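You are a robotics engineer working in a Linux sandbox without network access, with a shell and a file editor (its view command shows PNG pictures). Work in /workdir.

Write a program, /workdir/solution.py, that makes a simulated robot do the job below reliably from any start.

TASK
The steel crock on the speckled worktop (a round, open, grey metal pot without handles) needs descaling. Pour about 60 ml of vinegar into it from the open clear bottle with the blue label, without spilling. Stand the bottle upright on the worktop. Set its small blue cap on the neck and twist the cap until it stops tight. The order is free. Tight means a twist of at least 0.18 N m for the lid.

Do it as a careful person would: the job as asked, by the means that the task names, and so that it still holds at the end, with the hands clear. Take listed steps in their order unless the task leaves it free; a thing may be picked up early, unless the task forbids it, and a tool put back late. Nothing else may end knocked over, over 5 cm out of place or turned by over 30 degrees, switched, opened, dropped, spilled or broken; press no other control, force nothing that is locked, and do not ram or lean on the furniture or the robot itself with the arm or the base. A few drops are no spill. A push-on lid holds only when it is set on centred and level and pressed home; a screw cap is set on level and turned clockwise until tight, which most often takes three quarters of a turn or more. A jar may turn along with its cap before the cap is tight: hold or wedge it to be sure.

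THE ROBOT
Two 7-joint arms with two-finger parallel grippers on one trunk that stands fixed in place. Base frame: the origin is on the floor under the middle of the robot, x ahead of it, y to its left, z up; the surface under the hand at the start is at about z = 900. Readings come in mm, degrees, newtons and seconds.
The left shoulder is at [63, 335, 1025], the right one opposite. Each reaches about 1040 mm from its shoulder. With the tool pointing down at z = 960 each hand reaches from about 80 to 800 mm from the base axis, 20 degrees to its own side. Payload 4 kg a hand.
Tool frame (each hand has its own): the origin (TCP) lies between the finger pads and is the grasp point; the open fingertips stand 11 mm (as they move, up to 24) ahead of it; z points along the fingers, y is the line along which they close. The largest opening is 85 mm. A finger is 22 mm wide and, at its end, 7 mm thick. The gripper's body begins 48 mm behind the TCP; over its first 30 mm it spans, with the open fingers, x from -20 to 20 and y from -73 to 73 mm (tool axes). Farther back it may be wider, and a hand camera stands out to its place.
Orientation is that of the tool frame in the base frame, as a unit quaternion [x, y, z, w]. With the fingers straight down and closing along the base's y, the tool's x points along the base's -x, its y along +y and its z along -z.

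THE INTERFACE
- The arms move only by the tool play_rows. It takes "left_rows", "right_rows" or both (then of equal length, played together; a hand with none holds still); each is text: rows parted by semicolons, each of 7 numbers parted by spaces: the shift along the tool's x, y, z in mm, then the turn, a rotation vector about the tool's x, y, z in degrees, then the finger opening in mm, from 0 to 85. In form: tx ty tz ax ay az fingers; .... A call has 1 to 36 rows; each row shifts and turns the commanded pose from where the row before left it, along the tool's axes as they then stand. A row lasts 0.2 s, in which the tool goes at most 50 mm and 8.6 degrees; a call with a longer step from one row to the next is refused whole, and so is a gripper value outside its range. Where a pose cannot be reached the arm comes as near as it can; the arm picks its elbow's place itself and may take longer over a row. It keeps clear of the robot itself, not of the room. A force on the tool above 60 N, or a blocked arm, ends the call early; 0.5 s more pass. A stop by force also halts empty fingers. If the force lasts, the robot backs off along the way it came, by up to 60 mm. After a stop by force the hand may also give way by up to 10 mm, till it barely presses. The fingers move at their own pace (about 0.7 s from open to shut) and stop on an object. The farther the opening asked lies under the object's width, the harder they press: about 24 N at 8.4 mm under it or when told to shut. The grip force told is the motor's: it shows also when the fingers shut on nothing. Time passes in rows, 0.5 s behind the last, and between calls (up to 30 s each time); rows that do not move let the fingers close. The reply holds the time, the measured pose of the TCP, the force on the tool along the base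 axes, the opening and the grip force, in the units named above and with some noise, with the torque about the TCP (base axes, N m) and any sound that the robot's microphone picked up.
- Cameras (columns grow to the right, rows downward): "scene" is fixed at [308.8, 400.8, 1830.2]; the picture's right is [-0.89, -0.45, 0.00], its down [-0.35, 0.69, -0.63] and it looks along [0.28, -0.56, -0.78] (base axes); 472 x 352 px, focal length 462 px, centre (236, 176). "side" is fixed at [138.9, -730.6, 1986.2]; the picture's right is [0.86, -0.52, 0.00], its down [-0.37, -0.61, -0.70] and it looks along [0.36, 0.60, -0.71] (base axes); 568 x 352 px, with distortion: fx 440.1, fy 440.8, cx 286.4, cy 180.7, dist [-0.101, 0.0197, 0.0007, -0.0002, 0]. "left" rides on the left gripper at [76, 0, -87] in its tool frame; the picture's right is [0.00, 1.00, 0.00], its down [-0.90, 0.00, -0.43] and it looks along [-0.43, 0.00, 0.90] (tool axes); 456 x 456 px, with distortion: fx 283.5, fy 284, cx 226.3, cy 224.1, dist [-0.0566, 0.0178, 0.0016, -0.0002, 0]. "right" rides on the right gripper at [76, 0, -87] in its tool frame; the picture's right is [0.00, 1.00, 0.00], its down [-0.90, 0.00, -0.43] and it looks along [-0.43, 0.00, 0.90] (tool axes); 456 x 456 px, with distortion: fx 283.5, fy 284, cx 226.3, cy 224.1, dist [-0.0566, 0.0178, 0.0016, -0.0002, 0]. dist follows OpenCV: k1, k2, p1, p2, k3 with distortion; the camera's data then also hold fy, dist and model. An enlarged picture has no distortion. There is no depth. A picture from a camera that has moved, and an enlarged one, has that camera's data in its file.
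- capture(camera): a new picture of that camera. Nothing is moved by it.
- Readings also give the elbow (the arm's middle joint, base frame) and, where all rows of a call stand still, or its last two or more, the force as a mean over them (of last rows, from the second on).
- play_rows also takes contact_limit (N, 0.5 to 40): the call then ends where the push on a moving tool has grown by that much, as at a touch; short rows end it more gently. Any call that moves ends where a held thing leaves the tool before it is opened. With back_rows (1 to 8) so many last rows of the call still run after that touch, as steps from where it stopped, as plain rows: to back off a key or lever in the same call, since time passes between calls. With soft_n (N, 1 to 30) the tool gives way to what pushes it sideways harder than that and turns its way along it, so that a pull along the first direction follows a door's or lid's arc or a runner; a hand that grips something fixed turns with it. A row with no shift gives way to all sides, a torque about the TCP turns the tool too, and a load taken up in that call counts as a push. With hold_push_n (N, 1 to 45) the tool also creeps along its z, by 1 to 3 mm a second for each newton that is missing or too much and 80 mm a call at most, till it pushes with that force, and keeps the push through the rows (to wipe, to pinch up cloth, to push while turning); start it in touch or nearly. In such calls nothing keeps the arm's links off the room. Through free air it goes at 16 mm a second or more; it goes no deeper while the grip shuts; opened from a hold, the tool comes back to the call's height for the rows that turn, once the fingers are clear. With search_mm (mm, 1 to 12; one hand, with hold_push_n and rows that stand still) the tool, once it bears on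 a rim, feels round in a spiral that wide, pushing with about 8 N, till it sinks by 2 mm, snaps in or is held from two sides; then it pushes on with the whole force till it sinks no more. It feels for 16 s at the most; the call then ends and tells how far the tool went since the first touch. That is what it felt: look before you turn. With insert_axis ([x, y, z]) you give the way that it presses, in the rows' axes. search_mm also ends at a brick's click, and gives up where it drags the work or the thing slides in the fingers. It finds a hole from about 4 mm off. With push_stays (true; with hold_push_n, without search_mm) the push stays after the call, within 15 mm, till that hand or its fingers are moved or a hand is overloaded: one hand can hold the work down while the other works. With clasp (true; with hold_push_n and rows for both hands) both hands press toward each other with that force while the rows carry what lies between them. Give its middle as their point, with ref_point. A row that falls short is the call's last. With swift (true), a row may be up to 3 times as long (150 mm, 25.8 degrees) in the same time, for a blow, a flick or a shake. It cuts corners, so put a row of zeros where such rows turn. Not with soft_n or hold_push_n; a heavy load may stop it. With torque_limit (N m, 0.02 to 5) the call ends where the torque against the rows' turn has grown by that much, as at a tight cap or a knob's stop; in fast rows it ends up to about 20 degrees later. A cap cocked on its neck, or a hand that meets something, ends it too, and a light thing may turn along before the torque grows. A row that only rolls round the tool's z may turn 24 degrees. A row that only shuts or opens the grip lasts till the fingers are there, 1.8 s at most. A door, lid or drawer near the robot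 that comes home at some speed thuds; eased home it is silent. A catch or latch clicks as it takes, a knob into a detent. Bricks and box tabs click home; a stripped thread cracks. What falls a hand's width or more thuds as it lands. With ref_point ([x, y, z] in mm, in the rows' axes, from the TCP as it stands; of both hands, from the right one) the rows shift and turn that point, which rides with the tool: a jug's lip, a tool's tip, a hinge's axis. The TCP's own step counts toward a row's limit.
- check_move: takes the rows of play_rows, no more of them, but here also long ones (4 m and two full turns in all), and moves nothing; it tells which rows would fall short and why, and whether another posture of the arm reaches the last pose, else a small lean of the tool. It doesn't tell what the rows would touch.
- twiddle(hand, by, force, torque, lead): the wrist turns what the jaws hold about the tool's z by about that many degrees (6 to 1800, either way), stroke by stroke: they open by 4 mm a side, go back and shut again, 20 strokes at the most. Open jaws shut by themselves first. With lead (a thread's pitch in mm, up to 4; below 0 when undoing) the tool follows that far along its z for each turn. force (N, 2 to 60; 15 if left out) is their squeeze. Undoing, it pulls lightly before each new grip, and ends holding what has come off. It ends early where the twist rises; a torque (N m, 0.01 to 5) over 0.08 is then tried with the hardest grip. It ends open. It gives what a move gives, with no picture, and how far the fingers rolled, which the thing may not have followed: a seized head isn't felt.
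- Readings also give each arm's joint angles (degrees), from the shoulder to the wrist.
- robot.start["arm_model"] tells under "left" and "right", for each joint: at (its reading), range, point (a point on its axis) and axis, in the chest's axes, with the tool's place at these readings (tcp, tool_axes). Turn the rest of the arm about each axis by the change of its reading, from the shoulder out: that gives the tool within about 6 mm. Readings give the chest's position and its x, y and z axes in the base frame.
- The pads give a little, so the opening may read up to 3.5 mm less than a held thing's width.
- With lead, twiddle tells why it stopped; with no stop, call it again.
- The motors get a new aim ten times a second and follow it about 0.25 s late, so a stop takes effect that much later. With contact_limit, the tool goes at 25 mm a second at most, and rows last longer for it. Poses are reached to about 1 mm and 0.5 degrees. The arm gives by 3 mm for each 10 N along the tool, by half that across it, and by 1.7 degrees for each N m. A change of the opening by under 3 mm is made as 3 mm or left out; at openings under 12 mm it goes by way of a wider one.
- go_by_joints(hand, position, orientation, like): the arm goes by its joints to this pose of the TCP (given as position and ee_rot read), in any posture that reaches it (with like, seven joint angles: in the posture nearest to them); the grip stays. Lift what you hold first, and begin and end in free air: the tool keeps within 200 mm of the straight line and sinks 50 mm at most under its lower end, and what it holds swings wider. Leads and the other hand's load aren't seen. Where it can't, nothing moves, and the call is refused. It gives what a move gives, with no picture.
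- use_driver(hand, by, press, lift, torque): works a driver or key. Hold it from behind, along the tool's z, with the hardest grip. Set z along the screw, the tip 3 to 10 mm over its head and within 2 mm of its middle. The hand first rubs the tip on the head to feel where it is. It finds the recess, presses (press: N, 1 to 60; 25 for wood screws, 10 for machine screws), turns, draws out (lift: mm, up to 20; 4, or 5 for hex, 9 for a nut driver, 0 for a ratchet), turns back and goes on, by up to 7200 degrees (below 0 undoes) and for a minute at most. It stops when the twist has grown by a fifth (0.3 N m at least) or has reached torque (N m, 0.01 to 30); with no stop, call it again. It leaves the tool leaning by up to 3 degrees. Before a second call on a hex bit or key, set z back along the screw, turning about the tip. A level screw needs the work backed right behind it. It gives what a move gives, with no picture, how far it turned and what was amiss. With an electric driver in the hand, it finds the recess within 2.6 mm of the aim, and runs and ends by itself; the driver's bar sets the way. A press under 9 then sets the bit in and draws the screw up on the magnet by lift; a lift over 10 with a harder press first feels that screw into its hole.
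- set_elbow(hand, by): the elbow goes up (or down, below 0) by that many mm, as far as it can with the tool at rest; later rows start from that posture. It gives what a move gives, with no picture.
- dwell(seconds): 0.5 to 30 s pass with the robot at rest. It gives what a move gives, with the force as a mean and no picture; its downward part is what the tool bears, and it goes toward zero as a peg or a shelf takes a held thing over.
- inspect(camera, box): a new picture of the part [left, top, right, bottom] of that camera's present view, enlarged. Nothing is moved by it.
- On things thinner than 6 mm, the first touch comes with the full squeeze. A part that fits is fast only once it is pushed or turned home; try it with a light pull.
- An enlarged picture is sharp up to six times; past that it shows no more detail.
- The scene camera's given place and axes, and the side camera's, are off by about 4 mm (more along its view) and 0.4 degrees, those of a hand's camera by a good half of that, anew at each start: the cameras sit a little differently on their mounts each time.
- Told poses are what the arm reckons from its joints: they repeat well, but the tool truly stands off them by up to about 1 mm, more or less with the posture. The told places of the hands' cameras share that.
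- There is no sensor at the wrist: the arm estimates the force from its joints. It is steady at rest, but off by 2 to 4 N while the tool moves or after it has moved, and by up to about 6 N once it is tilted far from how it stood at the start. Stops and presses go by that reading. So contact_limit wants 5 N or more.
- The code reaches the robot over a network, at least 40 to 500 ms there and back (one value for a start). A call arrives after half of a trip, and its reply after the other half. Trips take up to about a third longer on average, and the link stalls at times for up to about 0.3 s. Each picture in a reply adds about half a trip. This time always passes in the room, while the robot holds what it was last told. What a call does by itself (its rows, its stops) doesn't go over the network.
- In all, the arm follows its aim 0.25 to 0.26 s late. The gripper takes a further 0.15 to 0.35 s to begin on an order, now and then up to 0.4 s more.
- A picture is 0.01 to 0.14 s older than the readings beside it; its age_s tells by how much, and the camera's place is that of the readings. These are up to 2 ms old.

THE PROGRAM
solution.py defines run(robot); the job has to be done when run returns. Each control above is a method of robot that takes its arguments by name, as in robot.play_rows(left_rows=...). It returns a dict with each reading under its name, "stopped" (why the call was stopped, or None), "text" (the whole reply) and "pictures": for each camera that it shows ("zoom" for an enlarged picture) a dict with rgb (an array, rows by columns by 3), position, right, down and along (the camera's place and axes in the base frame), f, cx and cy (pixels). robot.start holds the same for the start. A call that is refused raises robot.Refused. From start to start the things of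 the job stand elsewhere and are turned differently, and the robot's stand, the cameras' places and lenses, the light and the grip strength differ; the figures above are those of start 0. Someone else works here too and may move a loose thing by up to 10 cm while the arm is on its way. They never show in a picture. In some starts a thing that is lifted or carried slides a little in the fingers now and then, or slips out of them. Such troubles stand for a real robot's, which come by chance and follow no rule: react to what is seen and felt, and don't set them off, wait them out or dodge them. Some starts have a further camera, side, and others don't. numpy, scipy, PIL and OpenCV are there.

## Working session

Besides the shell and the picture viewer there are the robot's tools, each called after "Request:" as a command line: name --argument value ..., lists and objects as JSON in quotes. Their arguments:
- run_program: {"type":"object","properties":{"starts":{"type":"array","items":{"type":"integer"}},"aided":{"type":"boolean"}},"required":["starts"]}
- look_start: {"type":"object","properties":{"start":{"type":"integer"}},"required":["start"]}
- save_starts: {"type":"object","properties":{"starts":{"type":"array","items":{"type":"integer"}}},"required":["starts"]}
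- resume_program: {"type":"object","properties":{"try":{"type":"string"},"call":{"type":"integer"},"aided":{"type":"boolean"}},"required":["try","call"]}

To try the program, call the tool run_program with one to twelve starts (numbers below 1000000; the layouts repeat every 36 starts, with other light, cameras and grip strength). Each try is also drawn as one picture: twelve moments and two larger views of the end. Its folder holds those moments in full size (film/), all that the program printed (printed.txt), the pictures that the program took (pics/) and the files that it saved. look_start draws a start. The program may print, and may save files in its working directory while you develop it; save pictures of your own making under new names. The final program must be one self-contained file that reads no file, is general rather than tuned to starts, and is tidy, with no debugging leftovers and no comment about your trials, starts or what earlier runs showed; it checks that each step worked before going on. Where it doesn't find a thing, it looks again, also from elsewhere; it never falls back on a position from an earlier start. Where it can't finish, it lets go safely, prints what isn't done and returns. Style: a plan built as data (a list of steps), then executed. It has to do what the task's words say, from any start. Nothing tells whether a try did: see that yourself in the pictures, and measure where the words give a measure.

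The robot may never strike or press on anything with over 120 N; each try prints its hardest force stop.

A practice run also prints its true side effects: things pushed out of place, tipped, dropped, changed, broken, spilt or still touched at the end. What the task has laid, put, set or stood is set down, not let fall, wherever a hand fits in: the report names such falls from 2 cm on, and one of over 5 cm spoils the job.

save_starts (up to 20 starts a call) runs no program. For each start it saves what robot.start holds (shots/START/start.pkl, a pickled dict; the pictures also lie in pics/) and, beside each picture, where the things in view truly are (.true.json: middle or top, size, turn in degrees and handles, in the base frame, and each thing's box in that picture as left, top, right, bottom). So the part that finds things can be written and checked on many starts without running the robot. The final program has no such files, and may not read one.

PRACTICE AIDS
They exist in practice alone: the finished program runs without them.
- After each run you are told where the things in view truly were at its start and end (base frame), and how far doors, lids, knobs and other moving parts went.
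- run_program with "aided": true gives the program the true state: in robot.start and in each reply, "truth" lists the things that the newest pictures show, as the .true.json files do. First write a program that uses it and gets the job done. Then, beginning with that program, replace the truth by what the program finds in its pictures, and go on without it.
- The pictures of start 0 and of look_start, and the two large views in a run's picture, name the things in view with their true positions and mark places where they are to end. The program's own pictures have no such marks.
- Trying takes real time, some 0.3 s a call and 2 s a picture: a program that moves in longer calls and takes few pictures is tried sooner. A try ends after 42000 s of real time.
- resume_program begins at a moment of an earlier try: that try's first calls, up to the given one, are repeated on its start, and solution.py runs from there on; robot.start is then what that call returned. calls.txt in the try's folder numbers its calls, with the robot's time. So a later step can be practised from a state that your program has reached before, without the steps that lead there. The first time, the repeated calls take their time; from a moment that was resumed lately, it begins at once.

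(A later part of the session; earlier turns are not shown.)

```bash
cd /workdir; cat src/core.py
```

```text
"""Pour 60 ml of vinegar into the steel crock, stand the bottle up and screw its cap on.

One hand (the holder) takes the bottle from the side, reads the level with its camera and tilts
the bottle to the angle at which 60 ml less stay in it. The other hand (the helper) watches the
crock, then fetches the cap and twists it on while the holder steadies the bottle.
Lengths are in mm, angles in degrees, places in the base frame.
"""
from collections import Counter, namedtuple
from functools import cached_property

import cv2
import numpy as np
from scipy import ndimage, optimize
from scipy.spatial.transform import Rotation

# The things.
TOP = 900.0
BOTTLE_R, BOTTLE_H, MOUTH_R = 26.5, 186.0, 13.0
RING_R, RING_LOW, RING_HIGH = 15.5, 165.0, 168.5
LABEL_HIGH = 82.0
CAP_R, CAP_H = 15.3, 16.0
CROCK_R, CROCK_H = 58.0, 125.0
CLUTTER_H = 95.0
SIZE = {"bottle": (BOTTLE_R, BOTTLE_H), "crock": (CROCK_R, CROCK_H), "cap": (CAP_R, CAP_H)}

# The cap's lower edge over the worktop: on the bottle's rim, and sunk onto the thread.
CAP_ON_RIM, CAP_SEATED = BOTTLE_H, 175.0

# The vinegar: ml in the upright bottle by level, and ml that stay in it by tilt.
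WANTED_ML = 60.0
ML_BY_LEVEL = [8, 41, 114], [0, 66, 206]
TILT_BY_ML = [0, 2, 7, 14, 31, 41, 61, 98, 134, 168, 192, 206], [102, 100, 98.3, 96, 93.5, 92, 90, 87, 84, 81, 78, 75]

# The furniture, from the worktop's front edge and the sink's near edge.
WORKTOP_DEPTH = 596.0
CABINET_FROM, CABINET_Z = 285.0, 1465.0
TAP_FROM, TAP_SIDE, TAP_Z = 325.0, 210.0, 1270.0

# How the bottle and the cap are held and carried.
GRIP_PITCH, GRIP_HEIGHT = 10.0, 58.0
LOW_LIFT, HIGH_LIFT = 35.0, CROCK_H + 30
READY_ROLL, FULL_ROLL = 60.0, 106.0
OPEN, CAP_OPEN, CAP_LOOSE, SHUT = 85.0, 56.0, 44.0, 0.0
CAP_HOVER, STROKE = 45.0, 120.0
ROWS_A_CALL = 24

UP = np.array([0.0, 0.0, 1.0])
OTHER = {"left": "right", "right": "left"}
SIDE = {"left": 1.0, "right": -1.0}
CAMERA_AT = np.array([76.0, 0.0, -87.0])
CAMERA_TILT = 25.4


class Failed(Exception):
    """A step could not be done; `back` names the step to go on from, if not the usual one."""

    def __init__(self, why, back=None):
        super().__init__(why)
        self.back = back


# ---------------------------------------------------------------- geometry

def unit(v):
    v = np.asarray(v, float)
    return v / np.linalg.norm(v, axis=-1, keepdims=True)


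def heading(yaw):
    a = np.radians(yaw)
    return np.stack([np.cos(a), np.sin(a), np.zeros_like(a)], -1)


def bearing(v):
    return np.degrees(np.arctan2(v[..., 1], v[..., 0]))


def apart(a, b):
    """The level distance between places."""
    return np.hypot(a[..., 0] - b[..., 0], a[..., 1] - b[..., 1])


def at_height(xy, z):
    xy = np.asarray(xy, float)
    return np.stack(np.broadcast_arrays(xy[..., 0], xy[..., 1], z), -1)


def tool_axes(yaw, pitch, roll=0.0):
    """Fingers toward `yaw`, `pitch` below level; the camera is on top at a roll of 0."""
    pitch, roll = np.radians(pitch)[..., None], np.radians(roll)[..., None]
    z = heading(yaw) * np.cos(pitch) - UP * np.sin(pitch)
    top = heading(yaw) * np.sin(pitch) + UP * np.cos(pitch)
    x = top * np.cos(roll) + np.cross(z, top) * np.sin(roll)
    return np.stack(np.broadcast_arrays(x, np.cross(z, x), z), -1)


def turn_between(a, b):
    """The turn from axes a to axes b, as a rotation vector in a's own frame."""
    return Rotation.from_matrix(np.swapaxes(a, -1, -2) @ b).as_rotvec(degrees=True)


def between(p0, axes0, p1, axes1, t):
    turn = Rotation.from_rotvec(turn_between(axes0, axes1) * t, degrees=True).as_matrix()
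    return p0 + (p1 - p0) * t, axes0 @ turn


def steps_for(p0, axes0, p1, axes1, shift, turn):
    far = np.linalg.norm(p1 - p0, axis=-1).max() / shift
    round_ = np.linalg.norm(turn_between(axes0, axes1), axis=-1).max() / turn
    return int(max(1, np.ceil(far), np.ceil(round_)))


def looking(eye, target, roll):
    """The tool's pose with its camera at `eye` and the target in view, well clear of the fingers."""
    dip = np.degrees(np.arctan2(eye[..., 2] - target[..., 2], apart(eye, target)))
    axes = tool_axes(bearing(target - eye), dip + (15 - CAMERA_TILT) * np.cos(np.radians(roll)), roll)
    return eye - axes @ CAMERA_AT, axes


class Grip:
    """Where the bottle sits in the holder, and the holder's poses that follow from it."""
    AXIS = tool_axes(0.0, GRIP_PITCH).T @ UP

    def __init__(self, height=GRIP_HEIGHT):
        self.height = height

    def point(self, height):
        """A point on the bottle's axis, in the tool's frame."""
        return np.multiply.outer(height - self.height, self.AXIS)

    def balls(self):
        return self.point(np.array([27.0, 60, 92, 122, 148, 172])), np.array([27.0, 27, 27, 22, 16, 16])

    def roll_for(self, tilt):
        lean = np.radians(GRIP_PITCH)
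        return np.degrees(np.arccos((np.cos(np.radians(tilt)) - np.sin(lean) ** 2) / np.cos(lean) ** 2))

    def upright(self, xy, yaw, lift=0.0, back=0.0):
        """The pose with the bottle's foot `lift` above xy, or `back` from there."""
        return at_height(xy, TOP + lift + self.height) - heading(yaw) * back, tool_axes(yaw, GRIP_PITCH)

    def approach(self, xy, yaw):
        """The open hand's way to a standing bottle: high and far, near, before it, round it."""
        return [self.upright(xy, yaw, lift, back) for lift, back in ((165, 110), (95, 55), (0, 55), (0, 0))]

    def carry(self, p, axes, xy, yaw, lift):
        """The way from a pose to over xy, with the bottle's foot `lift` above the worktop."""
        return [self.upright(p, bearing(axes[..., 2]), lift), self.upright(xy, yaw, lift)]

    def beside(self, crock, yaw, side):
        """Where the bottle is upright before it is rolled toward the crock."""
        return crock + heading(yaw + 90.0 * side) * 155.0 + heading(yaw) * 15.0

    def pouring(self, crock, yaw, side, roll):
        """The pose, rolled to one side, with the lip over the crock's middle."""
        axes = tool_axes(yaw, GRIP_PITCH, side * roll)
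        axis = axes @ self.AXIS
        outward = unit(axis * [1, 1, 0])
        under = unit(axis * axis[..., 2:] - UP)
        tilt = np.degrees(np.arccos(axis[..., 2]))
        lip = at_height(crock, TOP + CROCK_H + np.interp(tilt, [60, 75, 90], [52, 34, 22]))
        lip = lip - outward * np.interp(tilt, [60, 80], [22, 9])[..., None]
        return lip - under * MOUTH_R - axes @ self.point(BOTTLE_H), axes


def pinching(foot, yaw, pitch=90.0):
    """The helper's pose round a level cap, with the fingertips just over its lower edge."""
    axes = tool_axes(yaw, pitch)
    return foot + UP * (9.5 + 11 * np.abs(np.cos(np.radians(pitch))))[..., None] - 15 * axes[..., 2], axes


def over_ring(bottle, yaw, pitch):
    """The helper's pose from which the ring on the bottle's neck shows beside the held cap."""
    axes = tool_axes(yaw, pitch)
    return at_height(bottle, TOP + RING_HIGH) - axes @ [15.0, 0.0, 78.0], axes


# ---------------------------------------------------------------- the arms and the room

def hand_balls(opening):
    """Balls that cover the gripper, its camera and the wrist's camera housing."""
    w = opening / 2
    balls = np.array([
        [0, 0, -135, 44], [0, 0, -92, 42], [-42, 0, -95, 20], [76, 0, -87, 22], [55, 0, -108, 16],
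        [52, 25, -162, 28], [52, -25, -162, 28], [0, 46, -64, 24], [0, -46, -64, 24],
        [0, w + 14, -38, 18], [0, -w - 14, -38, 18], [0, w + 2, -12, 12], [0, -w - 2, -12, 12],
        [0, w + 2, 8, 11], [0, -w - 2, 8, 11]], float)
    return balls[:, :3], balls[:, 3]


class Arm:
    """Kinematics of one arm, for many postures at once."""
    LINKS = [(1, 3, 0.3, 50), (1, 3, 0.55, 50), (1, 3, 0.8, 52), (3, 5, 0.0, 68), (3, 5, 0.25, 50),
             (3, 5, 0.5, 48), (3, 5, 0.75, 50), (5, 6, 0.0, 60), (5, 6, 0.4, 46), (5, 6, 0.75, 44)]

    def __init__(self, start, name):
        model, chest = start["arm_model"][name], np.array(start["chest axes"]).T
        origin = np.array(start["chest position"])
        self.axis = unit(np.array(model["axis"]) @ chest.T)
        self.point = np.array(model["point"]) @ chest.T + origin
        self.zero = np.array(model["at"])
        self.low, self.high = np.array(model["range"]).T
        self.tcp = chest @ model["tcp"] + origin
        self.axes = Rotation.from_matrix(chest @ np.array(model["tool_axes"]).T).as_matrix()
        self.cross = [np.cross(np.eye(3), a) for a in self.axis]
        self.random = np.random.default_rng(0)

    def forward(self, q):
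        """The tool's place and axes, and each joint's axis and place."""
        angle = np.radians(np.atleast_2d(q) - self.zero)
        sin, cos = np.sin(angle)[..., None, None], np.cos(angle)[..., None, None]
        turn, shift = np.tile(np.eye(3), (len(angle), 1, 1)), np.zeros((len(angle), 3))
        axes, points = [], []
        for i, k in enumerate(self.cross):
            axes.append(turn @ self.axis[i])
            points.append(turn @ self.point[i] + shift)
            turn = turn @ (np.eye(3) + sin[:, i] * k + (1 - cos[:, i]) * (k @ k))
            shift = points[-1] - turn @ self.point[i]
        return turn @ self.tcp + shift, turn @ self.axes, np.stack(axes, 1), np.stack(points, 1)

    def follow(self, q, p, axes, rounds=2, free=(1,) * 7):
        """Least motion of the free joints from q to a pose, as the arm itself moves; and what is missing."""
        for left in range(rounds, -1, -1):
            tcp, now, joint_axes, points = self.forward(q)
            twist = np.cross(now, axes, axis=-2).sum(-1) / 2
            away = np.einsum("...ij,...ij->...", now, axes) < 1
            twist[away] = unit(twist[away] + 1e-6)
            error = np.hstack([(p - tcp) / 300, twist])
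            if not left:
                return q, np.linalg.norm(error, axis=1) * 300
            jac = np.concatenate([np.cross(joint_axes, tcp[:, None] - points) / 300, joint_axes], 2) * np.c_[list(free)]
            square = jac.transpose(0, 2, 1) @ jac + 1e-4 * np.eye(6)
            step = (jac @ np.linalg.solve(square, error[..., None]))[..., 0]
            q = q + np.degrees(step / np.maximum(1, 2 * np.abs(step).max(1, keepdims=True)))

    def slack(self, q):
        """Degrees to the nearest joint limit."""
        return np.minimum(q - self.low, self.high - q).min(-1)

    def seeds(self, count):
        """Varied postures with the elbow up, to start the search for a pose from."""
        low, high = [-80, 5, -80, 30, -170, -110, -170], [80, 60, 80, 130, 170, 110, 170]
        return self.random.uniform(low, high, (count, 7))

    def balls(self, q, opening, load=None):
        """Centres and radii of balls that cover the arm, the hand and what it holds."""
        tcp, axes, _, points = self.forward(q)
        local, radii = hand_balls(opening)
        if load is not None:
            local, radii = np.vstack([local, load[0]]), np.r_[radii, load[1]]
        links = np.stack([points[:, a] * (1 - t) + points[:, b] * t for a, b, t, _ in self.LINKS], 1)
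        centres = np.concatenate([links, tcp[:, None] + local @ axes.transpose(0, 2, 1)], 1)
        return centres, np.r_[[link[3] for link in self.LINKS], radii]


def box_gap(points, low, high):
    out = np.maximum(np.array(low) - points, points - np.array(high))
    return np.linalg.norm(np.maximum(out, 0), axis=-1) + np.minimum(out.max(-1), 0)


class Room:
    """What an arm has to keep clear of: furniture, upright cylinders and the other arm."""

    def __init__(self, front, sink, cylinders=(), balls=None, floor=TOP):
        far = 1e4
        self.front, self.sink, self.floor, self.cylinders, self.balls = front, sink, floor, list(cylinders), balls
        self.boxes = [([front + WORKTOP_DEPTH - 20, -far, 0], [far, far, far]),
                      ([front + CABINET_FROM, -far, CABINET_Z], [far, far, far]),
                      ([front + TAP_FROM, sink + TAP_SIDE, 0], [far, sink + TAP_SIDE + 90, TAP_Z]),
                      ([-far, -far, 0], [-150, far, far]), ([-far, -55, 0], [15, 55, far]),
                      ([-far, -60, 1460], [45, 60, far])]

    def gap(self, centres, radii):
        """The least free space round each set of balls; less is needed over the bare top."""
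        x, y, z = np.moveaxis(centres, -1, 0)
        gap = np.hypot(np.maximum(self.front - 40 - x, 0), np.maximum(z - self.floor, 0)) + 20
        for low, high in self.boxes:
            gap = np.minimum(gap, box_gap(centres, low, high))
        for cx, cy, radius, height in self.cylinders:
            out, above = np.hypot(x - cx, y - cy) - radius, z - TOP - height
            gap = np.minimum(gap, np.hypot(np.maximum(out, 0), np.maximum(above, 0)) + 8)
        if self.balls is not None:
            others, sizes = self.balls
            square = (centres ** 2).sum(-1)[..., None] - 2 * centres @ others.T + (others ** 2).sum(-1)
            gap = np.minimum(gap, (np.sqrt(np.maximum(square, 0)) - sizes).min(-1) - 15)
        return (gap - radii).min(-1)


def safety(arm, q, room, opening, load=None):
    """1 and more is ample room and joint range, 0 is none."""
    centres, radii = arm.balls(q, opening, load)
    outer = slice(7, None)
    own = np.linalg.norm(centres[:, outer, None] - centres[:, None, :2], axis=-1).min(-1) - 50
    base = np.hypot(np.linalg.norm(centres[:, outer, :2] - arm.point[0, :2], axis=-1),
                    np.maximum(centres[:, outer, 2] - arm.point[1, 2], 0)) - 60
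    gap = np.minimum(room.gap(centres, radii), (np.minimum(own, base) - radii[outer]).min(-1))
    reach = apart(centres[:, outer], arm.point[0]).max(-1)
    return np.min([(gap - 10) / 15, (arm.slack(q) - 2) / 10, (950 - reach) / 60], 0)


class Routes:
    """Many candidate routes of one arm, grown together and thinned out as they go."""

    def __init__(self, arm, q):
        self.arm, self.q = arm, np.atleast_2d(np.array(q, float))
        self.p, self.axes = arm.forward(self.q)[:2]
        self.safe, self.cost = np.full(len(self.q), 1.5), np.zeros(len(self.q))
        self.notes = {"trace": np.zeros((len(self.q), 0, 7))}

    def __len__(self):
        return len(self.q)

    def __getitem__(self, name):
        return self.notes[name]

    def keep(self, index):
        self.q, self.p, self.axes = self.q[index], self.p[index], self.axes[index]
        self.safe, self.cost = self.safe[index], self.cost[index]
        self.notes = {name: value[index] for name, value in self.notes.items()}
        return self

    def fork(self, **choices):
        """Branch every route over all combinations of these choices."""
        for name, values in choices.items():
            values, count = np.array(values, float), len(self)
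            self.keep(np.repeat(np.arange(count), len(values)))
            self.notes[name] = values[np.tile(np.arange(len(values)), count)]
        return self

    def worth(self):
        return np.minimum(self.safe, 1) + 0.2 * np.minimum(self.safe, 1.5) - self.cost

    def best(self, count):
        return self.keep(np.argsort(-self.worth())[:count])

    def clear_of(self, room, opening, load, missing):
        """Keep the routes that have reached their pose and stand free in this room."""
        now = np.where(missing < 2, safety(self.arm, self.q, room, opening, load), -1)
        self.safe, self.cost = np.minimum(self.safe, now), self.cost + np.maximum(1.5 - now, 0) / 50
        return self.keep(self.safe > 0)

    def traced(self):
        self.notes["trace"] = np.concatenate([self["trace"], self.q[:, None]], 1)
        return self

    def jump(self, p, axes, room, opening=OPEN):
        """Begin at these poses, each route keeping the swivel of its upper arm."""
        if not len(self):
            return self
        p, axes = np.broadcast_to(p, self.p.shape), np.broadcast_to(axes, self.axes.shape)
        q, missing = self.arm.follow(self.q, p, axes, 20, free=(1, 1, 0, 1, 1, 1, 1))
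        self.q, self.p, self.axes = (q + 180) % 360 - 180, p, axes
        self.notes["posture"] = self.q
        elbow = self.arm.forward(self.q)[3][:, 3]
        self.cost = self.cost + np.maximum(1330 - elbow[:, 2], 0) / 1500 + (self.q[:, 1] < 0) * 0.2
        return self.clear_of(room, opening, None, missing).traced()

    def go(self, goals, room, opening=OPEN, load=None):
        """Go on along straight lines through the goals."""
        self.notes["to"] = np.stack([np.broadcast_to(p, self.p.shape) for p, _ in goals], 1)
        self.notes["to_axes"] = np.stack([np.broadcast_to(axes, self.axes.shape) for _, axes in goals], 1)
        for leg in range(len(goals)):
            left = steps_for(self.p, self.axes, self["to"][:, leg], self["to_axes"][:, leg], 30, 9) if len(self) else 0
            while left and len(self):
                self.p, self.axes = between(self.p, self.axes, self["to"][:, leg], self["to_axes"][:, leg], 1 / left)
                q, missing = self.arm.follow(self.q, self.p, self.axes)
                self.cost = self.cost + np.abs(q - self.q).max(1) / 2500
                self.q, left = q, left - 1
                self.clear_of(room, opening, load, missing)
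            self.traced()
        return self

    def winner(self):
        """The best route's notes, or None."""
        if not len(self):
            return None
        best = np.argmax(self.worth())
        return {"safe": self.safe[best], "worth": self.worth()[best], **{name: value[best] for name, value in self.notes.items()}}


def joint_path(arm, q0, q1, room, opening, attempt=0):
    """Postures from q0 to q1, straight in the joints or by way of one more posture."""
    rng = arm.random
    vias = (q0 + q1) / 2 + np.vstack([np.zeros(7), rng.normal(0, 1, (600, 7)) * rng.uniform(10, 50, (600, 1))])
    t = np.linspace(0, 1, 13)[:, None, None]
    paths = np.concatenate([q0 + (vias - q0) * t, (vias + (q1 - vias) * t)[1:]])
    ends = safety(arm, np.array([q0, q1]), room, opening).min()
    safe = safety(arm, paths[1:-1].reshape(-1, 7), room, opening).reshape(-1, len(vias)).min(0)
    length = np.linalg.norm(vias - q0, axis=1) + np.linalg.norm(vias - q1, axis=1)
    best = np.argmax(np.minimum(safe, 1.2) - np.abs(length - length[0] - 40 * attempt) / 200)
    if safe[best] < min(0.2, ends - 0.1):
        return None
    hops = []
    for a, b in [(q0, q1)] if best == 0 else [(q0, vias[best]), (vias[best], q1)]:
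        count = int(np.ceil(np.abs(b - a).max() / 50))
        hops += [a + (b - a) * (i + 1) / count for i in range(count)]
    return hops
```

```bash
cd /workdir; cat src/picture.py src/vision.py src/rig.py src/plan.py
```

```text
# ---------------------------------------------------------------- pictures

def blur(image, sigma):
    return cv2.GaussianBlur(image, (0, 0), sigma)


class Picture:
    """One picture, with the camera that took it and the balls that cover the arms in it."""

    def __init__(self, data, balls=()):
        self.data, self.balls = data, list(balls)
        self.rgb = np.ascontiguousarray(data["rgb"])
        self.position = np.array(data["position"], float)
        self.axes = np.array([data["right"], data["down"], data["along"]], float)
        self.focal = np.array([data["f"], data.get("fy", data["f"])], float)
        self.centre = np.array([data["cx"], data["cy"]], float)
        self.dist = np.array(data.get("dist", np.zeros(5)), float)
        self.size = np.array(self.rgb.shape[1::-1])

    def hiding(self, balls):
        """The same picture, with what lies behind further balls left out."""
        return Picture(self.data, self.balls + balls)

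    def distort(self, flat):
        k1, k2, p1, p2, k3 = self.dist
        x, y = flat[..., 0], flat[..., 1]
        r2 = np.minimum(x * x + y * y, 2.0)
        grown = 1 + r2 * (k1 + r2 * (k2 + r2 * k3))
        return np.stack([x * grown + 2 * p1 * x * y + p2 * (r2 + 2 * x * x),
                         y * grown + p1 * (r2 + 2 * y * y) + 2 * p2 * x * y], -1)

    def project(self, points):
        local = (np.asarray(points, float) - self.position) @ self.axes.T
        return self.centre + self.focal * self.distort(local[..., :2] / np.maximum(local[..., 2:], 1e-3))

    def rays(self, pixels):
        seen = (np.asarray(pixels, float) - self.centre) / self.focal
        flat = seen.copy()
        for _ in range(8):
            flat += seen - self.distort(flat)
        return unit(np.concatenate([flat, np.ones_like(flat[..., :1])], -1) @ self.axes)

    def pixel_size(self, points):
        return np.linalg.norm(points - self.position, axis=-1) / self.focal[0]

    def sample(self, channel, points):
        """A channel's values where these points show; NaN outside the picture."""
        pixels = np.moveaxis(self.project(points), -1, 0)[::-1]
        return ndimage.map_coordinates(channel, pixels, order=1, cval=np.nan)

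    @cached_property
    def colour(self):
        return np.log(blur(self.rgb.astype(np.float32), 0.7) + 12)

    @cached_property
    def light(self):
        return self.colour[..., :2].mean(-1)

    @cached_property
    def blue(self):
        return self.colour[..., 2] - self.colour[..., 0]

    @cached_property
    def speckle(self):
        """Contrast in all directions at once: near 1 on the worktop, near 0 on plain things."""
        down, right = np.gradient(np.log(np.exp(self.light) + 50))
        a, b, c = (blur(v, 1.5) for v in (right * right, down * down, right * down))
        least = np.sqrt(np.maximum((a + b) / 2 - np.hypot((a - b) / 2, c), 0))
        return np.minimum(least / np.percentile(least, 80), 1)

    @cached_property
    def unhidden(self):
        """1 where no arm is in the way, else 0."""
        rays = self.rays(np.dstack(np.meshgrid(*(np.arange(2, n, 4) for n in self.size))))
        free = np.ones(rays.shape[:2], bool)
        for centres, radii in self.balls:
            to = centres - self.position
            square = (to ** 2).sum(-1) - radii ** 2
            free &= (rays @ to[square > 0].T < np.sqrt(square[square > 0])).all(-1)
        return cv2.resize(free.astype(np.float32), tuple(self.size))


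def grid(centre, reach, step):
    """Points on a grid round a centre, out to `reach` along each of the three axes."""
    lines = [np.arange(-int(r / step), int(r / step) + 1) * step for r in reach]
    return centre + np.stack(np.meshgrid(*lines, indexing="ij"), -1).reshape(-1, 3)


def round_about(picture, feet, angles, radius, height):
    """Points round upright axes, at angles that count from the side facing the camera."""
    toward = bearing(picture.position - feet)[:, None] + angles
    return feet[:, None] + heading(toward) * radius + np.multiply.outer(height, UP)


def contrast(picture, channel, inner, outer, scale):
    """For each pair of points, 1 if the channel is clearly higher at the inner one."""
    step = np.tanh((picture.sample(channel, inner) - picture.sample(channel, outer)) / scale)
    return np.nan_to_num(step * picture.sample(picture.unhidden, inner))


def cap_score(picture, feet, margin):
    """How much of the outline of a blue cap shows at each of these places."""
    angles = np.arange(-172.5, 180, 15)
    near = np.abs(angles) < 90

    def outline(grown):
        return round_about(picture, feet, angles, CAP_R + grown, np.where(near, -grown, CAP_H + grown))

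    inner = outline(-margin)
    blue = np.sort(np.nan_to_num(picture.sample(picture.blue, inner), nan=-1))[:, -5]
    return contrast(picture, picture.blue, inner, outline(margin), 0.4).mean(-1) * np.clip(0.6 + 3 * blue, 0.2, 1)


def bottle_score(picture, feet, margin):
    """How much of the blue ring on a bottle's neck shows at each of these places."""
    angles = np.arange(-105, 106, 15)

    def ring(grown, height):
        return round_about(picture, feet, angles, RING_R + grown, height)

    inset = min(margin, 1.5)
    outer_side = contrast(picture, picture.blue, ring(-inset / 2, RING_LOW + inset), ring(margin, RING_LOW - margin), 0.4)
    inner_side = contrast(picture, picture.blue, ring(0, RING_HIGH - 1), ring(-2.5 - margin, RING_HIGH + margin), 0.4)
    body = round_about(picture, feet, np.tile([-90, 0, 90], 3), 14, np.repeat([25, 50, 75], 3))
    beside = round_about(picture, feet, np.tile([-90, 90], 3), 45, np.repeat([25, 50, 75], 2))
    label = picture.sample(picture.blue, body).mean(-1) - picture.sample(picture.blue, beside).mean(-1)
    return (2 * outer_side + inner_side).mean(-1) / 3 * np.clip(np.nan_to_num(0.6 + 2.5 * label, nan=0.9), 0.5, 1)


def capped_score(picture, feet, margin):
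    """How much of a cap on a bottle's neck, with the ring under it, shows at each of these places."""
    return (cap_score(picture, feet, margin) + bottle_score(picture, feet - UP * CAP_SEATED, margin)) / 2


def crock_score(picture, feet, margin):
    """How much of a crock's bright rim, with plain steel on both sides, shows at each of these places."""
    angles = np.arange(-172.5, 180, 15)
    near = np.abs(angles) < 90

    def rim(grown, lower=0.0):
        return round_about(picture, feet, angles, CROCK_R - 1.5 + grown, CROCK_H - lower)

    gap = 2 + 2 * margin
    shine = np.max([contrast(picture, picture.light, rim(off), rim(-gap), 0.4) for off in (-margin / 2, 0, margin / 2)], 0)
    line = np.minimum(shine, np.where(near, contrast(picture, picture.light, rim(0), rim(1, gap + 2), 0.4), 1))
    plain = np.concatenate([rim(-25), rim(0, 45)[:, near]], 1)
    rough = np.nan_to_num(picture.sample(picture.speckle, plain), nan=0.5)
    weight = np.nan_to_num(picture.sample(picture.unhidden, plain), nan=1) + 0.1
    showing = np.maximum(np.nan_to_num(picture.sample(picture.unhidden, rim(0)), nan=1).mean(-1), 0.5)
    return (shine + line).mean(-1) / 2 / showing * np.clip(1.5 - 1.5 * np.average(rough, -1, weight), 0, 1)


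SCORE = {"bottle": bottle_score, "crock": crock_score, "cap": cap_score}


def fit(picture, name, foot, reach, step, score=None):
    """The best place for a thing near a guess, and its score."""
    finest = float(picture.pixel_size(foot + UP * SIZE[name][1]))
    while True:
        feet = grid(foot, reach, step)
        scores = (score or SCORE[name])(picture, feet, max(step * 0.7, 1.5 * finest, 0.8))
        foot = feet[np.argmax(scores)]
        if step < max(finest, 0.3):
            return foot, scores.max()
        reach, step = np.minimum(reach, 1.5 * step), step / 2


def guesses(picture, name, centre, reach, count=3):
    """The likeliest places of a thing on the worktop, best first."""
    feet = grid(at_height(centre, TOP), (*reach, 0), 4)
    feet = feet[np.isfinite(picture.sample(picture.light, feet + UP * SIZE[name][1]))]
    scores, found = SCORE[name](picture, feet, 3.0), []
    while len(found) < 2 * count and len(feet):
        best = feet[np.argmax(scores)]
        found.append(fit(picture, name, best, (6, 6, 0), 2))
        others = apart(feet, best) > 25
        feet, scores = feet[others], scores[others]
    return sorted(found, key=lambda guess: -guess[1])[:count]


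class Worktop:
    """The worktop's front edge, the sink's near edge, what is bare and what else stands there."""
    STEP, BLEED = 5.0, 12.0
    X, Y = np.arange(150, 1000, STEP), np.arange(-800, 700, STEP)

    def __init__(self, pictures):
        self.pictures = pictures
        self.cells = at_height(np.dstack(np.meshgrid(self.X, self.Y, indexing="ij")), TOP)
        speckle = self.speckle(self.cells)
        with_top = (self.Y > -350) & (self.Y < 100)
        self.front = self.edge(self.X, np.ma.median(np.ma.masked_invalid(speckle[:, with_top]), 1), 220, 450, 8) + self.BLEED
        basin = (self.X > self.front + 220) & (self.X < self.front + 480)
        self.sink = self.edge(self.Y, -np.ma.median(np.ma.masked_invalid(speckle[basin]), 0), 50, 550, 16) - self.BLEED
        x, y = self.cells[..., 0], self.cells[..., 1]
        top = (x > self.front) & (x < self.front + WORKTOP_DEPTH - 40) & (y < self.sink)
        plain = ndimage.binary_opening(top & (speckle < 0.5), iterations=2)
        self.free = ndimage.distance_transform_edt(top & ~plain & np.isfinite(speckle)) * self.STEP
        self.clutter = self.cylinders(plain)

    def speckle(self, points):
        """The most speckle that any picture shows behind these points; NaN where none shows them."""
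        seen = [np.where(p.sample(p.unhidden, points) > 0.9, p.sample(blur(p.speckle, 3), points), np.nan)
                for p in self.pictures]
        return np.fmax.reduce(seen)

    @staticmethod
    def edge(line, profile, low, high, width):
        """Where a profile steps up most."""
        profile = np.interp(line, line[~np.ma.getmaskarray(profile)], profile.compressed())
        step = np.convolve(profile, np.r_[np.ones(width), -np.ones(width)], "same")
        return float(line[np.argmax(np.where((line > low) & (line < high), step, -np.inf))])

    def cylinders(self, plain):
        """Upright cylinders (x, y, radius, height) that cover the plain patches, handles included."""
        depth, found = ndimage.distance_transform_edt(plain) * self.STEP, []
        while depth.max() > 18:
            radius, middle = depth.max(), self.cells.reshape(-1, 3)[np.argmax(depth)]
            found.append((middle[0], middle[1], 0.75 * radius + 50, CLUTTER_H))
            depth[np.linalg.norm(self.cells - middle, axis=-1) < radius + 25] = 0
        return found

    def room_at(self, xy):
        """How far the worktop is bare round these places."""
        index = (np.asarray(xy) - [self.X[0], self.Y[0]]) / self.STEP
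        return ndimage.map_coordinates(self.free, index.T, order=1)


def label_shift(picture, foot):
    """How far above its due place the top edge of the held bottle's label shows."""
    shifts = np.arange(-45, 25, 0.5)
    feet = foot + np.multiply.outer(shifts, UP)
    score = 0
    for angles, edge in (np.arange(-70, 71, 5), LABEL_HIGH), (np.arange(115, 246, 5), LABEL_HIGH - 2):
        under, over = (round_about(picture, feet, angles, BOTTLE_R, edge + off) for off in (-1.5, 1.5))
        blue = np.nan_to_num(np.clip(picture.sample(picture.blue, under) * 3 + 1.5, 0, 1))
        score = score + (contrast(picture, picture.blue, under, over, 0.3) * blue).mean(-1)
    return shifts[np.argmax(score)], score.max()


LEVELS = np.arange(18.0, 116.0, 0.5)


def level_scores(picture, foot):
    """For each of LEVELS, how much the bottle's far wall looks like the vinegar's surface there.

    The vinegar hides what is behind it: under its edge there is no speckle and no label.
    """
    wall = round_about(picture, foot + np.multiply.outer(LEVELS, UP), np.arange(140.0, 221), BOTTLE_R - 2.5, 0.0)
    red, green, blue = (picture.sample(picture.colour[..., i], wall) for i in range(3))
    looks = np.nan_to_num(np.stack([3 * (red - green), blue - green, 0.7 * green]))
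    change = np.linalg.norm((looks[..., 4:] - looks[..., :-4])[[0, 2]], axis=0)
    busy = np.log(change.mean(1) + 0.2 * np.nan_to_num(blue - red > -0.15).mean(1) + 0.02)
    edge = np.tanh(np.linalg.norm(ndimage.gaussian_filter(looks, (0, 2.5, 2), order=(0, 1, 0)), axis=0) * 25).mean(1)
    scores = np.zeros(len(LEVELS))
    for i, level in enumerate(LEVELS):
        under, over = busy[(LEVELS > 27) & (LEVELS < level - 2)], busy[(LEVELS > level) & (LEVELS < level + 15)]
        if len(under) > 3 and len(over) > 10:
            scores[i] = max(over.mean() - (under.mean() + under[-20:].mean()) / 2, 0) * edge[i]
    return scores


def find_surface(scores):
    """The lowest level that shows about as clearly as any, and its score."""
    lowest = LEVELS[np.argmax(scores >= 0.6 * scores.max())]
    scores = np.where(LEVELS < lowest + 8, scores, 0)
    return LEVELS[np.argmax(scores)], scores.max()


# ---------------------------------------------------------------- the robot

class Rig:
    """The robot's controls, in terms of poses in the base frame."""

    def __init__(self, robot):
        self.robot, self.now = robot, robot.start
        self.arm = {hand: Arm(robot.start, hand) for hand in SIDE}
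        self.opening = {hand: OPEN for hand in SIDE}
        self.first = {hand: (Picture(robot.start["pictures"][hand]), self.pose(hand)) for hand in SIDE}

    def call(self, name, **arguments):
        try:
            reply = getattr(self.robot, name)(**arguments)
        except self.robot.Refused as refusal:
            raise Failed(f"{name} was refused: {refusal}") from refusal
        if "left_position" in reply:
            self.now = reply
        return reply

    def pose(self, hand):
        return np.array(self.now[hand + "_position"]), Rotation.from_quat(self.now[hand + "_ee_rot"]).as_matrix()

    def joints(self, hand):
        return np.array(self.now[hand + "_joint angles"])

    def width(self, hand):
        return self.now[hand + "_width"]

    def balls(self, hand):
        """Balls that cover an arm, and the bottle if it holds that."""
        load = Grip().balls() if self.holds(hand, BOTTLE_R) else None
        centres, radii = self.arm[hand].balls(self.joints(hand), self.width(hand), load)
        return centres[0], radii

    def is_at(self, hand, p, axes, within=5.0):
        """Whether the hand stands within so many mm, and half as many degrees, of a pose."""
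        now, now_axes = self.pose(hand)
        return max(np.linalg.norm(now - p), 2 * np.linalg.norm(turn_between(now_axes, axes))) < within

    def play(self, hand, poses, **options):
        """One row to each pose; gives the reason for a stop, or None."""
        for first in range(0, len(poses), ROWS_A_CALL):
            rows, (last, last_axes) = [], self.pose(hand)
            for p, axes in poses[first:first + ROWS_A_CALL]:
                row = [*(last_axes.T @ (p - last)), *turn_between(last_axes, axes), self.opening[hand]]
                rows.append(" ".join(f"{value:.3f}" for value in row))
                last, last_axes = p, axes
            stopped = self.call("play_rows", **{hand + "_rows": ";".join(rows)}, **options)["stopped"]
            if stopped:
                return stopped
        return None

    def slide(self, hand, *goals, shift=25.0, turn=6.0, **options):
        """Straight lines through the goals, at most `shift` mm and `turn` degrees a row."""
        poses, last = [], self.pose(hand)
        for goal in goals:
            count = steps_for(*last, *goal, shift, turn)
            poses += [between(*last, *goal, (i + 1) / count) for i in range(count)]
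            last = goal
        return self.play(hand, poses, **options)

    def move(self, hand, *goals, **pace):
        """Like slide, but the hand has to arrive."""
        stopped = self.slide(hand, *goals, **pace)
        if not stopped and not self.is_at(hand, *goals[-1], within=2):
            stopped = self.slide(hand, goals[-1], **pace)
        if stopped or not self.is_at(hand, *goals[-1]):
            raise Failed(stopped or f"the {hand} hand fell short")

    def fingers(self, hand, opening):
        self.opening[hand] = opening
        self.play(hand, [self.pose(hand)])

    def holds(self, hand, radius):
        """Whether the fingers are shut on something round of this radius."""
        return self.opening[hand] == SHUT and -3.5 < self.width(hand) - 2 * radius < 3.5

    def hop(self, hand, q):
        p, axes = (value[0] for value in self.arm[hand].forward(q)[:2])
        orientation = Rotation.from_matrix(axes).as_quat().tolist()
        try:
            self.call("go_by_joints", hand=hand, position=p.tolist(), orientation=orientation, like=q.tolist())
        except Failed:
            return False
        return self.is_at(hand, p, axes)

    def swing(self, hand, q, room):
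        """Take the empty hand to a posture along a free way in the joints."""
        for attempt in range(3):
            hops = joint_path(self.arm[hand], self.joints(hand), q, room, self.width(hand), attempt)
            if hops and all(self.hop(hand, hop) for hop in hops):
                return True
        return False

    def capture(self, hand):
        return Picture(self.call("capture", camera=hand)["pictures"][hand], [self.balls(h) for h in SIDE])

    def close_up(self, hand, target, radius):
        """An enlarged picture of what lies within `radius` of a point."""
        (view, (first, first_axes)), (p, axes) = self.first[hand], self.pose(hand)
        target = first + first_axes @ axes.T @ (target - p)
        half = np.clip(radius * view.focal[0] / max((target - view.position) @ view.axes[2], 1), 36, 200)
        middle = np.clip(view.project(target), half, view.size - half)
        box = [round(v) for v in (*(middle - half), *(middle + half))]
        return Picture(self.call("inspect", camera=hand, box=box)["pictures"]["zoom"])


# ---------------------------------------------------------------- planning

def share_hidden(eyes, points, centres, radii):
    """For each eye, the share of the points that lie behind one of the balls."""
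    to_points, to_balls = points - eyes[:, None], centres - eyes[:, None]
    along = unit(to_points) @ to_balls.transpose(0, 2, 1)
    nearest = np.clip(along, 0, np.linalg.norm(to_points, axis=-1, keepdims=True))
    return ((to_balls ** 2).sum(-1)[:, None] + nearest * (nearest - 2 * along) < radii ** 2).any(-1).mean(-1)


def plan_view(arm, q, sides, target, room, in_the_way):
    """The handiest posture with the camera so far to its own side, and the target not behind the balls."""
    eyes = np.array([(x, np.sign(arm.point[0, 1]) * (side + off), z, abs(off) / 400 + abs(x - 325) / 600)
                     for side in sides for off in (-70, 0, 70) for x in (250, 325, 400, 475) for z in (1320, 1390)])
    eyes[:, 3] += 1.5 * share_hidden(eyes[:, :3], target + heading(np.arange(0, 360, 15)) * CROCK_R, *in_the_way)
    routes = Routes(arm, np.vstack([q, arm.seeds(14)])).fork(eye=eyes, roll=[0, 180])
    routes.jump(*looking(routes["eye"][:, :3], target, routes["roll"]), room)
    routes.cost += routes["eye"][:, 3] + np.abs(routes.q - q).sum(1) / 900
    return routes.winner()


def plan_grasp(arm, bottle, room, room_without_bottle):
    """Routes that come down before the bottle, slide round it and lift it."""
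    routes = Routes(arm, arm.seeds(40)).fork(grasp_yaw=np.arange(-135, 136, 15))
    routes.jump(*Grip().approach(bottle, routes["grasp_yaw"])[0], room)
    routes.go(Grip().approach(bottle, routes["grasp_yaw"])[1:-1], room)
    return routes.go([Grip().upright(bottle, routes["grasp_yaw"], lift) for lift in (0, LOW_LIFT)], room_without_bottle)


def plan_carry(routes, grip, goal, room):
    """Grow routes that carry the bottle over goal(routes), low down where the way is free."""
    routes.fork(lift=[LOW_LIFT, HIGH_LIFT])
    routes.keep(np.abs(routes["yaw"] - bearing(routes.axes[..., 2])) < 110)
    routes.cost += (routes["lift"] - LOW_LIFT) / 250
    way = grip.carry(routes.p, routes.axes, goal(routes), routes["yaw"], routes["lift"])
    return routes.go(way, room, 2 * BOTTLE_R, grip.balls())


def plan_pour(routes, grip, crock, room):
    """Grow routes that carry the bottle beside the crock, pour and come upright again."""
    def beside(routes):
        return grip.beside(crock, routes["yaw"], routes["side"])

    plan_carry(routes.fork(yaw=np.arange(-120, 121, 15), side=[-1, 1]), grip, beside, room)
    routes.cost += 0.4 * (beside(routes)[:, 1] > room.sink - BOTTLE_R)
    routes.go([grip.pouring(crock, routes["yaw"], routes["side"], READY_ROLL)], room, 2 * BOTTLE_R, grip.balls())
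    routes.notes["ready"] = routes.q
    way = [grip.pouring(crock, routes["yaw"], routes["side"], roll) for roll in (FULL_ROLL, READY_ROLL)]
    return routes.go(way + [grip.upright(beside(routes), routes["yaw"], LOW_LIFT)], room, 2 * BOTTLE_R, grip.balls())


def plan_set_down(routes, grip, spots, room):
    """Grow routes that stand the bottle on one of the spots (x, y, cost) and draw back from it."""
    routes.fork(spot=spots, yaw=np.arange(-135, 136, 15))
    routes.cost += routes["spot"][:, 2]
    plan_carry(routes, grip, lambda routes: routes["spot"], room)
    routes.go([grip.upright(routes["spot"], routes["yaw"])], room)
    routes.notes["holding"] = routes.q
    return routes.go(Grip().approach(routes["spot"], routes["yaw"])[-2::-1], room)


def plan_fetch(arm, cap, room):
    """Routes that come down on the cap and lift it, with the hand upright if it can be."""
    routes = Routes(arm, arm.seeds(12)).fork(yaw=np.arange(-180, 180, 30), pitch=[90, 78, 102, 66, 114], veer=[-45, 0, 45])
    routes.cost += np.abs(routes["veer"]) / 500 + np.abs(routes["pitch"] - 90) / 80
    routes.notes["above"] = at_height(cap, TOP + 215) + heading(bearing(arm.point[0] - cap) + routes["veer"]) * 140
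    routes.jump(routes["above"], tool_axes(routes["yaw"], routes["pitch"]), room, CAP_OPEN)
    p, axes = pinching(cap, routes["yaw"], routes["pitch"])
    way = [p + UP * CAP_HOVER, p + UP * 8, p + UP * CAP_HOVER, routes["above"]]
    return routes.go([(point, axes) for point in way], room, CAP_OPEN)


def plan_twist(routes, bottle, room):
    """Grow routes that set the cap on the neck, with room for the wrist to roll through a stroke."""
    routes.fork(swivel=np.arange(-120, 121, 30))
    yaw, pitch = routes["yaw"] + routes["swivel"], routes["pitch"]
    routes.notes["neck_yaw"] = yaw
    p, axes = over_ring(bottle, yaw, pitch)
    neck = at_height(bottle, TOP + CAP_SEATED)
    way = [(at_height(routes.p, p[:, 2]), routes.axes), (p, axes), pinching(neck, yaw, pitch)]
    way += [pinching(neck + UP * 15, yaw + turn) for turn in (0, STROKE)]
    return routes.go(way, room, CAP_OPEN)
```

```bash
cd /workdir; cat dev/wrap.py dev/dry.py dev/wet.py dev/rep.sh dev/ed.py; ls dev runs runs/019_3369 runs/019_3105 2>/dev/null | head -300
```

```text
# ======== dev wrapper ========
import pickle, time, traceback
np.set_printoptions(precision=1, suppress=True, linewidth=200)
NAMES = {"bottle": "condiment bottle", "crock": "steel crock", "cap": "lid"}
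_run = run
def run(robot):
    T, log, pics, out = {}, [], [], open('diag.txt', 'w')
    def say(*a): print(len(log), *a, file=out, flush=True)
    def note(r):
        for t in r.get('truth') or []:
            if t['name'] in T and t['name'] in ('steel crock', 'mug') and np.linalg.norm(np.subtract(t['centre'], T[t['name']]['centre'])) > 4: say('TRUE MOVE', t['name'], T[t['name']]['centre'], t['centre'])
            T[t['name']] = t
    def true(name):
        t = T.get(NAMES[name]); return np.array(t['centre'], float) - UP * {'bottle': 93, 'crock': 62, 'cap': 9}[name] if t else np.full(3, np.nan)
    note(robot.start)
    call = Rig.call
    def logged(self, name, **k):
        t0 = time.time()
        try: r = call(self, name, **k)
        except Failed as e: say('REFUSED', np.array(k.get('like', 0)), str(e)[:150]); raise
        log.append((name, k, {a: b for a, b in r.items() if a != 'pictures'}, time.time() - t0)); note(r)
        for a in r:
            if 'first touch' in a: say('since touch', r[a])
        if r.get('stopped'): say('stop:', r['stopped'][:90])
        for a in r:
            if 'out of reach' in a: say('SHORT', str(r[a])[:100])
        return r
    Rig.call = logged
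    def spy(owner, name, show):
        f = getattr(owner, name) if owner else globals()[name]
        def g(*a, **k):
            r = f(*a, **k); s = show(r, *a, **k)
            if s: say(name, *s)
            return r
        setattr(owner, name, g) if owner else globals().__setitem__(name, g)
    spy(Scene, 'sight', lambda r, s, hand, name, p=None: (hand, name, r, (s.place[name] - true(name))[:2] if name in s.place else ''))
    spy(None, 'guesses', lambda r, p, name, c, reach, n: reach[0] < 50 and (name, ['%.2f' % g[1] for g in r]))
    spy(Scene, 'look_from', lambda r, s, hand, side, *a: not r and (hand, side, 'NO VIEW'))
    spy(Worktop, '__init__', lambda r, w, p: (w.front, w.sink, np.array(w.clutter).round().tolist(), 'true', T.get('right kitchen unit worktop', {}).get('top'), T.get('mug', {}).get('centre')))
    spy(None, 'label_shift', lambda r, p, foot: ('%.1f %.2f' % r, 'true', true('bottle') - foot))
    spy(None, 'level_scores', lambda r, p, foot: (LEVELS[r.argmax()], '%.2f' % r.max()))
    spy(None, 'find_surface', lambda r, s: ('%.1f %.2f' % r, 'ml %.0f' % np.interp(r[0], *ML_BY_LEVEL)))
    spy(Job, 'choose_holder', lambda r, j: (j.holder, 'safe %.2f' % r['safe'], r['grasp_yaw'], r.get('yaw'), r.get('side'), r.get('lift')))
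    spy(Job, 'set_down', lambda r, j, route: (route['spot'], route['yaw'], route['lift'], 'tcp', j.rig.pose(j.holder)[0]))
    spy(Job, 'cap_in_hand', lambda r, j: (r[0], 'off', r[1], 'true off', true('cap') - r[0]))
    spy(Job, 'cap_on_neck', lambda r, j, hand, s: (r[0] - true('cap'), '%.2f' % r[1]))
    spy(Job, 'find_cap_axis', lambda r, j: (r - true('cap'), true('cap') - true('bottle')))
    spy(Job, 'stroke', lambda r, j, *a: ('%.0f' % r[0], r[1], 'w', j.rig.width(j.helper), 'F', j.rig.now[j.helper + '_ft_force']))
    _fit = fit
    def fit_spy(p, name, foot, reach, step, *a):
        r = _fit(p, name, foot, reach, step, *a)
        if reach[0] > 6: say('fit', name, r[0] - true(name), '%.2f' % r[1])
        return r
    globals()['fit'] = fit_spy
    for i, step in enumerate(PLAN):
        def do(job, step=step):
            say('==', step.name, 't', job.rig.now['t'], 'real %.0f' % (time.time() - began))
            try: step.do(job)
            except Failed as e: say('FAILED', e); raise
            if step.name == 'take the cap': say({k: job.cap_route[k] for k in ('yaw', 'pitch', 'neck_yaw', 'safe')})
        PLAN[i] = step._replace(do=do)
    if DRY:
        TILT_BY_ML[1][:] = [72] * 12
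        surface = find_surface
        globals()['find_surface'] = lambda s: (surface(s)[0], 99)
    began = time.time()
    try: _run(robot)
    except Exception: say(traceback.format_exc()); raise
    finally:
        say('end', {n: (true(n), T.get(NAMES[n], {}).get('tilt')) for n in NAMES}, 'real %.0f' % (time.time() - began))
        pickle.dump(log, open('log.pkl', 'wb'))
DRY = True
DRY = False
#!/bin/sh
# short report of a run batch: dev/rep.sh 019
for d in /workdir/runs/$1_start*; do echo -n "${d##*start}: "; grep -E "crock False|since touch|find_surface|stroke|NO VIEW|SHORT|TRUE MOVE|FAILED|REFUSED|Error|^[0-9]+ end" $d/diag.txt | sed -E "s/sight (left|right) crock False.*/Cmiss/; s/^[0-9]+ stroke ([-0-9]+) (.).*/\1\2/; s/^[0-9]+ find_surface/lv/; s/^[0-9]+ since touch/seat/; s/REFUSED.*/REF/; s/^[0-9]+ end.*real/real/; s/  +/ /g" | cut -c1-100 | tr '\n' ';'; echo; done
def sub(f,a,b,n=1):
    f='/workdir/'+f; s=open(f).read(); assert s.count(a)>=1,(f,a)
    if n==1: assert s.count(a)==1,(f,a,s.count(a))
    open(f,'w').write(s.replace(a,b))
def between(f,a,b,new):
    f='/workdir/'+f; s=open(f).read(); assert s.count(a)==1,(f,a,s.count(a)); i=s.index(a); j=s.index(b,i)
    open(f,'w').write(s[:i]+new+s[j:])
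dev:
base.py
dry.py
e1.py
e2.py
e3.py
e4.py
e5.py
e6.py
e7.py
ed.py
kin.py
layouts.py
lib.py
mock.py
pk.py
ps.py
rep.sh
showlog.py
slips.py
slips2.py
t1.py
t2.py
t3.py
t4.py
t5.py
t6.py
t7.py
tile.py
v1.py
v10.py
v2.py
v3.py
v4.py
v5.py
v6.py
v7.py
v8.py
v9.py
w1.py
w2.py
w3.py
w4.py
w5.py
w6.py
w7.py
w8.py
w9.py
wet.py
wrap.py
x1.py

runs:
003_start25
004_start25
005_start25
006_start25
007_start25
008_start25
009_start25
010_start133
010_start169
010_start205
010_start25
010_start61
010_start97
011_start0
011_start1
011_start2
011_start3
012_start0
012_start1
013_start0
013_start2
013_start3
013_start4
014_start11284
014_start2054
014_start252111
014_start35976
014_start396
014_start432043
014_start559988
014_start720009
014_start7312
014_start844429
014_start90037
014_start972014
015_start1086
015_start1124
015_start1163
015_start1201
015_start1241
015_start1280
015_start1317
015_start1354
015_start1392
015_start1430
015_start1473
015_start1510
016_start1510
017_start2160
017_start2199
017_start2237
017_start2275
017_start2314
017_start2355
017_start2395
017_start2435
018_start2472
018_start2510
018_start2548
018_start2587
018_start2593
018_start2630
018_start2668
018_start2713
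018_start2756
018_start2801
018_start2840
018_start2879
019_start3030
019_start3068
019_start3105
019_start3143
019_start3180
019_start3218
019_start3256
019_start3293
019_start3330
019_start3369
019_start3406
019_start3445
```

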